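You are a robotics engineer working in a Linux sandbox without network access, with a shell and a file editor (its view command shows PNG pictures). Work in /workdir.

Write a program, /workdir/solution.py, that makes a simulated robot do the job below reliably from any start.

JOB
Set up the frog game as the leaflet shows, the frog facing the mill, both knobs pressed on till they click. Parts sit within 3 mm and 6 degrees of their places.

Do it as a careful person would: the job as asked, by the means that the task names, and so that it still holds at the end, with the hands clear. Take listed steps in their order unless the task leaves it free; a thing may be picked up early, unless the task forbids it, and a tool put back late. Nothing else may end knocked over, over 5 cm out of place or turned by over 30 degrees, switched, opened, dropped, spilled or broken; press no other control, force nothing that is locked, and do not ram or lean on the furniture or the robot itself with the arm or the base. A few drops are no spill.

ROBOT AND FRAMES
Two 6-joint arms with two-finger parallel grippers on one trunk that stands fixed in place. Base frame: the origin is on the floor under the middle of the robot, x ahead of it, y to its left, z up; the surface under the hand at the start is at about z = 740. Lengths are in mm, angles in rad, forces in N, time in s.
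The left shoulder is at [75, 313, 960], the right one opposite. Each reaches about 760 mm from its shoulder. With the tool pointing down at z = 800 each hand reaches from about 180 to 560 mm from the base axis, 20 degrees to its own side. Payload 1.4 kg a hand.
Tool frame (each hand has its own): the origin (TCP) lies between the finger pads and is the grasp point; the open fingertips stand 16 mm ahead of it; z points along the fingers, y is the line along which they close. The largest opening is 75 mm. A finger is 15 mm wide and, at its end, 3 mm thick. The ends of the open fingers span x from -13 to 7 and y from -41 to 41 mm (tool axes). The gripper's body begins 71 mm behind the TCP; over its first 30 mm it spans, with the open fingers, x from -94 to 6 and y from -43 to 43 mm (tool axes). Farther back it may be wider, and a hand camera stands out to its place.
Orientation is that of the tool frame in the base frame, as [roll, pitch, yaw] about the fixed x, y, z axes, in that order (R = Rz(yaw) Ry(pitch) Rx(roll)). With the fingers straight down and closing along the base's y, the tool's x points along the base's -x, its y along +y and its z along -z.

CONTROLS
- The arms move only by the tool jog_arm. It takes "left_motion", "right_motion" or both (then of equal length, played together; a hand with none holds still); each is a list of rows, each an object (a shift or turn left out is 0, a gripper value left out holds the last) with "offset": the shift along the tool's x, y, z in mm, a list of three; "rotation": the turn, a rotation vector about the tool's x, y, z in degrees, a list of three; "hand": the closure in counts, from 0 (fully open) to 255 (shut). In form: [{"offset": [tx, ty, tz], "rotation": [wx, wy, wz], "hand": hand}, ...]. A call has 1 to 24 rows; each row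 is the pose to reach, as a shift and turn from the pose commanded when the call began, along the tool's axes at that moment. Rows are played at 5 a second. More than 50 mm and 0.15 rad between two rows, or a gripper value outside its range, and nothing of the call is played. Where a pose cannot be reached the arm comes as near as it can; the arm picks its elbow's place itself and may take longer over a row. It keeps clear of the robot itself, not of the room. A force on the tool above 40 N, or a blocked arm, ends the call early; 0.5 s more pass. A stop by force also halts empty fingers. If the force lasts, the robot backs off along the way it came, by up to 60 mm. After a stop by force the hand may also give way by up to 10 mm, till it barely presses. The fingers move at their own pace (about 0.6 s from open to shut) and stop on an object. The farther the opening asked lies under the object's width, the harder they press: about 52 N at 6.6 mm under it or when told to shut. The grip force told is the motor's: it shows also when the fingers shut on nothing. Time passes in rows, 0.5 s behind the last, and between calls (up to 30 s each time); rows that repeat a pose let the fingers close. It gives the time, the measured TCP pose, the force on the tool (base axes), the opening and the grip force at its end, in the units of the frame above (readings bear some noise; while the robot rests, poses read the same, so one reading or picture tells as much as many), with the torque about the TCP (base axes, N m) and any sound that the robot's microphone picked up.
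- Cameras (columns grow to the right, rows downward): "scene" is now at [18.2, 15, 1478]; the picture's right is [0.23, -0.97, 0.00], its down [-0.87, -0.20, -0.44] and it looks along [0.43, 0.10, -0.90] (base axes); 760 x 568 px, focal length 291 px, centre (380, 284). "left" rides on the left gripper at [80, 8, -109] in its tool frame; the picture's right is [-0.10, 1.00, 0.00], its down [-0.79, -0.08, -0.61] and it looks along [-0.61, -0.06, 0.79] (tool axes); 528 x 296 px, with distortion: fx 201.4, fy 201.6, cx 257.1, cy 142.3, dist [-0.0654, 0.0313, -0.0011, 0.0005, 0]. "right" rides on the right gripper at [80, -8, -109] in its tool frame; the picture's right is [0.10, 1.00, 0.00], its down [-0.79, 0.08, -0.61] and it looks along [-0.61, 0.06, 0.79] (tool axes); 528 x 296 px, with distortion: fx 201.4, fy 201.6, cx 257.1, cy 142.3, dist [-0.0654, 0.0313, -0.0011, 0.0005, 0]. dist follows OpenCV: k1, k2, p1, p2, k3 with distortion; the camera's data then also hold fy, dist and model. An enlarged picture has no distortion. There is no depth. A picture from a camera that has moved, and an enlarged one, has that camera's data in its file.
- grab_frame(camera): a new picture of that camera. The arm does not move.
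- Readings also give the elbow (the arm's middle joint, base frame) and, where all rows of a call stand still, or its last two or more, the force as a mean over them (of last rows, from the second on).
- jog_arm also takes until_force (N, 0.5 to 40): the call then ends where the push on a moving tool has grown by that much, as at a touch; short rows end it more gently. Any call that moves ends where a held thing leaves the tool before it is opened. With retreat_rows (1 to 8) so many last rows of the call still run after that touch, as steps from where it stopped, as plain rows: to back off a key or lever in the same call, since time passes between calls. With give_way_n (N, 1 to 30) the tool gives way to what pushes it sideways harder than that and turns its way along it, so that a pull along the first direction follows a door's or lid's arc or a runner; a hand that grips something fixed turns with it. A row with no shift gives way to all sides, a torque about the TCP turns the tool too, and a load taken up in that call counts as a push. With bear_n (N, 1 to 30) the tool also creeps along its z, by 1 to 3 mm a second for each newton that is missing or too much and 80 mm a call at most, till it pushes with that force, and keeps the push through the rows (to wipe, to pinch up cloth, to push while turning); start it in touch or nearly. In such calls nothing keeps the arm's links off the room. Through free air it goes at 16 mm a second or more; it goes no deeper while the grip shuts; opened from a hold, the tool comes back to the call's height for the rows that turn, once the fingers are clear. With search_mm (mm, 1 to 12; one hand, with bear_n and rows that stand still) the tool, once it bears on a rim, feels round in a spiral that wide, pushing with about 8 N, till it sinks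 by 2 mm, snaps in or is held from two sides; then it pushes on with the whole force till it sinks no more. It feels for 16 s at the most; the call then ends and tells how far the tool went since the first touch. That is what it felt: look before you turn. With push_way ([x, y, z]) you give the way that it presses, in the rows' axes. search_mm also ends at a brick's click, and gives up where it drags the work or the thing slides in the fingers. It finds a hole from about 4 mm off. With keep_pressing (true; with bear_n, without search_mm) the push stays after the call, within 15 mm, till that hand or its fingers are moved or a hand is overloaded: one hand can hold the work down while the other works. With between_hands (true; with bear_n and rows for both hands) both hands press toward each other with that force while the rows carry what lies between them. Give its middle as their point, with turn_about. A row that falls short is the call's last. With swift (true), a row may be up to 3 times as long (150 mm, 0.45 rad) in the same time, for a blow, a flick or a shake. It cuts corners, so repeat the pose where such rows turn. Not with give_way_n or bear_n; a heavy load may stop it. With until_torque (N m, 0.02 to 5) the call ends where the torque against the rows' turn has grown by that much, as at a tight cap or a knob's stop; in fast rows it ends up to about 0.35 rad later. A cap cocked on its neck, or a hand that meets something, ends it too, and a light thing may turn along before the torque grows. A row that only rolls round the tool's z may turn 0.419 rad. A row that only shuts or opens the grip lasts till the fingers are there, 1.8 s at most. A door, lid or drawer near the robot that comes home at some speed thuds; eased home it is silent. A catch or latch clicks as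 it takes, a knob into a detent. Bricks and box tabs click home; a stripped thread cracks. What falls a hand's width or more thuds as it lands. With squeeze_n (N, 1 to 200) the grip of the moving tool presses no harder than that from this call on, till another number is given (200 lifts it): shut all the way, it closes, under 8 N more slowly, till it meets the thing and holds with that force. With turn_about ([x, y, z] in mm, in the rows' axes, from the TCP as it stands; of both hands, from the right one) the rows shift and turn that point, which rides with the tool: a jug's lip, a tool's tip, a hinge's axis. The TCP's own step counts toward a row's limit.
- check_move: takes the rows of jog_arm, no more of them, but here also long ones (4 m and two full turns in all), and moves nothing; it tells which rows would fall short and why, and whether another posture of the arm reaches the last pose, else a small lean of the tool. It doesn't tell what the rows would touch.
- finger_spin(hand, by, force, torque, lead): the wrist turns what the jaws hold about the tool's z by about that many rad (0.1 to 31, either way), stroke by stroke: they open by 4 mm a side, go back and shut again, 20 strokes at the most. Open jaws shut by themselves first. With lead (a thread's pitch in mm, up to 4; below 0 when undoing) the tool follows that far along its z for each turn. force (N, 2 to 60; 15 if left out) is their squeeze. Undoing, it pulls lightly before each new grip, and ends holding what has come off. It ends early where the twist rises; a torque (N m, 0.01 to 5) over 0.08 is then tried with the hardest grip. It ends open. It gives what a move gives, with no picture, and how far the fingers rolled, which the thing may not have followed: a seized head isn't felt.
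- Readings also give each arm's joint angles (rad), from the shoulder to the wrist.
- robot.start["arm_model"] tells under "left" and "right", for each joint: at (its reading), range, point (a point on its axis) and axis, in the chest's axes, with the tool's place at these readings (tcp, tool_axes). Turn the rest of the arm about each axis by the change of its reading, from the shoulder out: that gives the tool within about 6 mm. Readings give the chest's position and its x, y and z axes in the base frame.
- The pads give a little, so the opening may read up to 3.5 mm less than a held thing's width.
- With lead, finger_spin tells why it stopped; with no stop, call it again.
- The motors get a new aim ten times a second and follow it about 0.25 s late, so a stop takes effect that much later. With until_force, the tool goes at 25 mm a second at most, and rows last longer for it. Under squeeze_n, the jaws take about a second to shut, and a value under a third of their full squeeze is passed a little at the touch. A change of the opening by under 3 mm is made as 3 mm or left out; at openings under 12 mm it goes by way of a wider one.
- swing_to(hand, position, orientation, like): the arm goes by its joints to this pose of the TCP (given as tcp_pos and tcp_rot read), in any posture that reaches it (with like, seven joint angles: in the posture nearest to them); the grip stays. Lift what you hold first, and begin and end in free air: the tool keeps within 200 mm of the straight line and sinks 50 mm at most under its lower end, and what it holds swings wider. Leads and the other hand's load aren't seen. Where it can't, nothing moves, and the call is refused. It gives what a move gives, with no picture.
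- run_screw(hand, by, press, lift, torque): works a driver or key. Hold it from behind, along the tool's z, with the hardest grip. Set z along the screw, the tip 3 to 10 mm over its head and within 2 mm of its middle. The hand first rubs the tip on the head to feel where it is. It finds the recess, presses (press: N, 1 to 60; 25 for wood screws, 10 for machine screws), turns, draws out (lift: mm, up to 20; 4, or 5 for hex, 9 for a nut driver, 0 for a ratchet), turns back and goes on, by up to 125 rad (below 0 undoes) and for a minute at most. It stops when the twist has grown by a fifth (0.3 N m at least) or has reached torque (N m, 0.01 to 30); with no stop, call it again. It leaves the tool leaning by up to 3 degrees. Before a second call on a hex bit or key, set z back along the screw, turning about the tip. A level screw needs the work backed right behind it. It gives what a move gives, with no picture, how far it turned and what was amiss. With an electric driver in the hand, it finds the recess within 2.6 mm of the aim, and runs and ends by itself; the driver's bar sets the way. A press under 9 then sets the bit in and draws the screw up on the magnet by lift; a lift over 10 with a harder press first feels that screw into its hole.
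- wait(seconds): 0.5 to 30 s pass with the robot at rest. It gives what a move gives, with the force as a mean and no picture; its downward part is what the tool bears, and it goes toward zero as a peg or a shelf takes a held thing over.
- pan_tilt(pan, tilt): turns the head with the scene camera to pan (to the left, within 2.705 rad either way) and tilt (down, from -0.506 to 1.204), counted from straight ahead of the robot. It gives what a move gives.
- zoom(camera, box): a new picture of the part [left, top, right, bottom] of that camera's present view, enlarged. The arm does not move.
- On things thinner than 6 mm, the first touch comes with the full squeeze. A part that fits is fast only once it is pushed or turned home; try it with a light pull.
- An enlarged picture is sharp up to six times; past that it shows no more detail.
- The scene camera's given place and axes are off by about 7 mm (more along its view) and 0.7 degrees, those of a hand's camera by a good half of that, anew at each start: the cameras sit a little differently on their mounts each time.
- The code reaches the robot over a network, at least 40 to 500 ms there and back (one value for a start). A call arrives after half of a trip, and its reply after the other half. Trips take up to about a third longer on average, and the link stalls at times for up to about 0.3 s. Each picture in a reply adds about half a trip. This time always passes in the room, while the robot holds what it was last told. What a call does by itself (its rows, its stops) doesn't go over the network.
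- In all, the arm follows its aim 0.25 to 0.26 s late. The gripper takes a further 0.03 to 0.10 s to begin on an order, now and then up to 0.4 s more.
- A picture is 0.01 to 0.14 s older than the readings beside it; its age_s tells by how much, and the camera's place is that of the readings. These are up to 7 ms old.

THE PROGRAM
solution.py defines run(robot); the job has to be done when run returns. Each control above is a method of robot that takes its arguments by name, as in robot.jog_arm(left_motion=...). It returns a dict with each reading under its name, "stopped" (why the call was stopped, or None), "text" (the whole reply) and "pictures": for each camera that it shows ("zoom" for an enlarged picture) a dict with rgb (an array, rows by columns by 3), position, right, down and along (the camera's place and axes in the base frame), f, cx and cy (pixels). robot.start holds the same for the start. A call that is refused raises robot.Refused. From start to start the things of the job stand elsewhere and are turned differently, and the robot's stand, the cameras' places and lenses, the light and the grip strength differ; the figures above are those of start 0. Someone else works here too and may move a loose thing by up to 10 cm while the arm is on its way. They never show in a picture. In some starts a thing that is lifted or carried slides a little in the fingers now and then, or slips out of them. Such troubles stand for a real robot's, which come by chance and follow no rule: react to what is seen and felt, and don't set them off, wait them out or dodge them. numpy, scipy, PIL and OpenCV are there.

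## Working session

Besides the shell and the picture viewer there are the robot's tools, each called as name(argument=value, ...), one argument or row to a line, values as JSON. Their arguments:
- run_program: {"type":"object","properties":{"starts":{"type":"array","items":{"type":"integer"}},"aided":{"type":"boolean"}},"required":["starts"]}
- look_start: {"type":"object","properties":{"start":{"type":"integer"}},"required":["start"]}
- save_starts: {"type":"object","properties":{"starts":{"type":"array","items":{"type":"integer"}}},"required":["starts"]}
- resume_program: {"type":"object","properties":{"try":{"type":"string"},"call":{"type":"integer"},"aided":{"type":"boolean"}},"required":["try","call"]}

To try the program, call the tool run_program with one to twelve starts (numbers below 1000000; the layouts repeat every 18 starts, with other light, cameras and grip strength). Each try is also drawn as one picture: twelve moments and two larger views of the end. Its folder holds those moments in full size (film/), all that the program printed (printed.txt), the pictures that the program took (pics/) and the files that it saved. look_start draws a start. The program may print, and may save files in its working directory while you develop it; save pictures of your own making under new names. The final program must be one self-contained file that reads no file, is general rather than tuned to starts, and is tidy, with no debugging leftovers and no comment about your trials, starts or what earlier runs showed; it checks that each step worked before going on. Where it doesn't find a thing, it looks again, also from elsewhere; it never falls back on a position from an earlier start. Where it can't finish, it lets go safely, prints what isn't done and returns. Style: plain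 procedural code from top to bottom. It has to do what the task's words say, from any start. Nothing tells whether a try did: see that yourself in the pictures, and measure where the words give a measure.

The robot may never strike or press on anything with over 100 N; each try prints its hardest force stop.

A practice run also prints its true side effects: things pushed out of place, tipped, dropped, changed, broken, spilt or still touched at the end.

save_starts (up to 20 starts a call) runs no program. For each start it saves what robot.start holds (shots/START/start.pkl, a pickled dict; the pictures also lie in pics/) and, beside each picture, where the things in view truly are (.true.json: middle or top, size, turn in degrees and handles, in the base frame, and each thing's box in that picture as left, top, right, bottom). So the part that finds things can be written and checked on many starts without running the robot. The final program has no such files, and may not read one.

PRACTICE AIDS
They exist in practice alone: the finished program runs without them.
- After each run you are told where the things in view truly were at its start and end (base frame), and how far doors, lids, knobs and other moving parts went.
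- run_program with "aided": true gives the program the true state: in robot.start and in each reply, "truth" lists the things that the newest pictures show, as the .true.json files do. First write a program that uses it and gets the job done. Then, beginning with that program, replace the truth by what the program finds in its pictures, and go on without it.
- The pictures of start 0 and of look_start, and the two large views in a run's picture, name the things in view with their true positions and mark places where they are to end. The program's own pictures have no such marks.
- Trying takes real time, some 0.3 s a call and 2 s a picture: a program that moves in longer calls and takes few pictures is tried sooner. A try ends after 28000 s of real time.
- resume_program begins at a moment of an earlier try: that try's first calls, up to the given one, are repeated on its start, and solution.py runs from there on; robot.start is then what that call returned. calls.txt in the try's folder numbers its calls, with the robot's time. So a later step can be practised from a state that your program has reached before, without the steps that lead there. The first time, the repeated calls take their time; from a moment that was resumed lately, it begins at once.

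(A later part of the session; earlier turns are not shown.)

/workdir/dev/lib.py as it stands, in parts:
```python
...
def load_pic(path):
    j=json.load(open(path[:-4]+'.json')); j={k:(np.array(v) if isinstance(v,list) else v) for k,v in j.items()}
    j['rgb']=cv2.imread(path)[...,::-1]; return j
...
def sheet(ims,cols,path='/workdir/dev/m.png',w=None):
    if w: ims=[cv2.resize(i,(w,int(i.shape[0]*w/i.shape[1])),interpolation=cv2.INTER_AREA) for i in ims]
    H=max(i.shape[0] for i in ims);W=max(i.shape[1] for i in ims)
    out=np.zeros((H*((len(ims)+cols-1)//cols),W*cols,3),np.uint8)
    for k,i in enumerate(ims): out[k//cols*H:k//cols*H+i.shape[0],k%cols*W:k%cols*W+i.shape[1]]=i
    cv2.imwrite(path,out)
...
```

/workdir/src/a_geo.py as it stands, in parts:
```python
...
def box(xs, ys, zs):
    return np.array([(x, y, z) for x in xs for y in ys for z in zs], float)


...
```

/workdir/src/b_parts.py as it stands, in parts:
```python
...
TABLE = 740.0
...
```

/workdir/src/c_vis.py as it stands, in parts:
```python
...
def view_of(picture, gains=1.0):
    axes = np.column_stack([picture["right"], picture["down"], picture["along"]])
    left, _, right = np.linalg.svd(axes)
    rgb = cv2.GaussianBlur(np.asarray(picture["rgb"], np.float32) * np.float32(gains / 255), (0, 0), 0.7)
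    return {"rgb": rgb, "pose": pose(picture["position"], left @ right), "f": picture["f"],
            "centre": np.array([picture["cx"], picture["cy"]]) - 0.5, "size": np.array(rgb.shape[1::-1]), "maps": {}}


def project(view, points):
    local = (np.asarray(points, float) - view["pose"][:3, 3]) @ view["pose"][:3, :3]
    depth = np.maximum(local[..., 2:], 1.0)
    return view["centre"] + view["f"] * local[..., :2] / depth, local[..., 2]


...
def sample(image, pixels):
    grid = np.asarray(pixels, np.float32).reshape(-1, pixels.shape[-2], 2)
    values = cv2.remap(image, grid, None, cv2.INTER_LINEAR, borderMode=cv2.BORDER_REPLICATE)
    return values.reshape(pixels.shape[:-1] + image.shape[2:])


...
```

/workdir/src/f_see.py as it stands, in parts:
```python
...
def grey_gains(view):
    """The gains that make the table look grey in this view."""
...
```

View /workdir/dev/m.png

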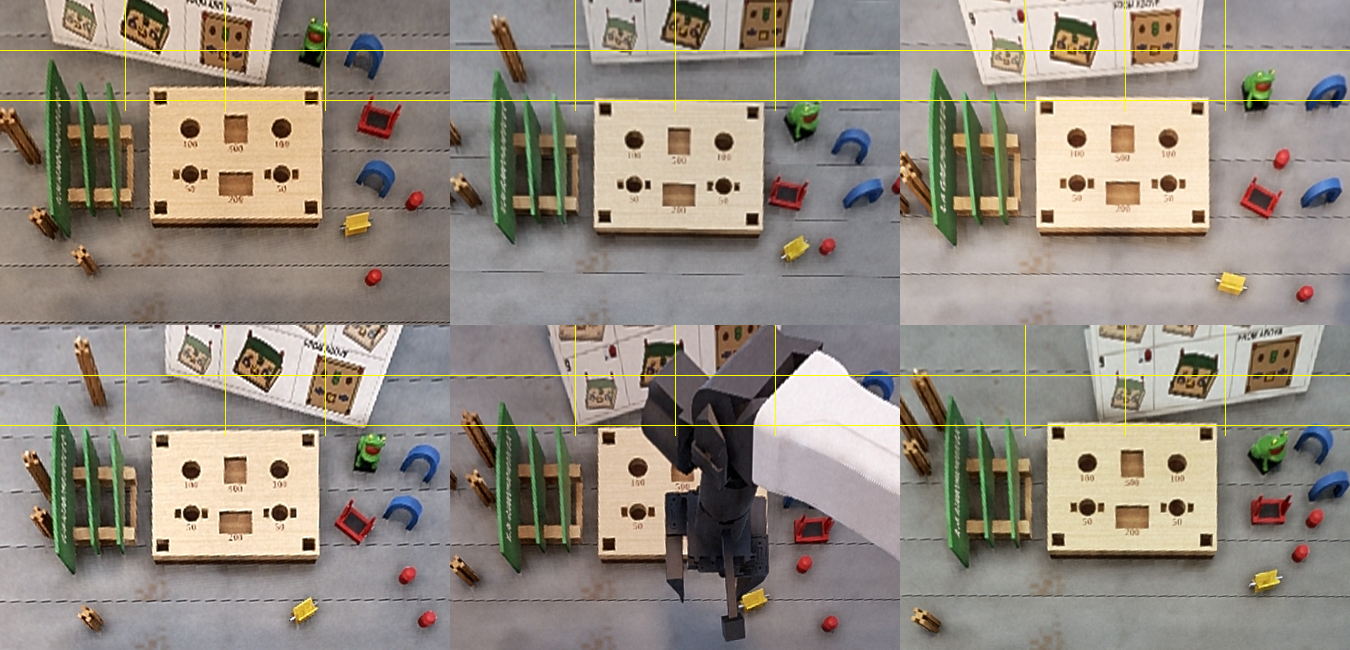

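```bash
cd /workdir
cd dev; cat > l0.py <<'E'
from p0 import *
ims=[];out=[]
for s in range(18):
    p=load_pic(f'/workdir/shots/{s}/pics/000_scene.png'); v=view_of(p); v=view_of(p,grey_gains(v))
    spots=box(np.arange(560,900,4.),np.arange(-560,560,4.),[TABLE]).reshape(85,280,3)
    c=sample(v['rgb'],project(v,spots)[0])
    level=c.min(axis=2); table=np.median(level)
    out.append((s,round(float(table),2),round(float(np.percentile(level,90)/table),2)))
    im=np.clip((level/table-0.6)*255,0,255).astype(np.uint8)[::-1,::-1]
    im=np.dstack([im]*3); im[(level/table>1.2)[::-1,::-1]]=(0,0,255)
    ims.append(im)
print(out); sheet(ims,3,w=420)
E
python l0.py
```

```text
[(0, 0.55, 1.33), (1, 0.53, 1.27), (2, 0.57, 1.2), (3, 0.6, 1.28), (4, 0.55, 1.31), (5, 0.53, 1.31), (6, 0.63, 1.3), (7, 0.52, 1.28), (8, 0.53, 1.37), (9, 0.44, 1.29), (10, 0.47, 1.33), (11, 0.53, 1.34), (12, 0.46, 1.44), (13, 0.5, 1.82), (14, 0.46, 1.31), (15, 0.6, 1.24), (16, 0.5, 1.4), (17, 0.53, 1.34)]
```

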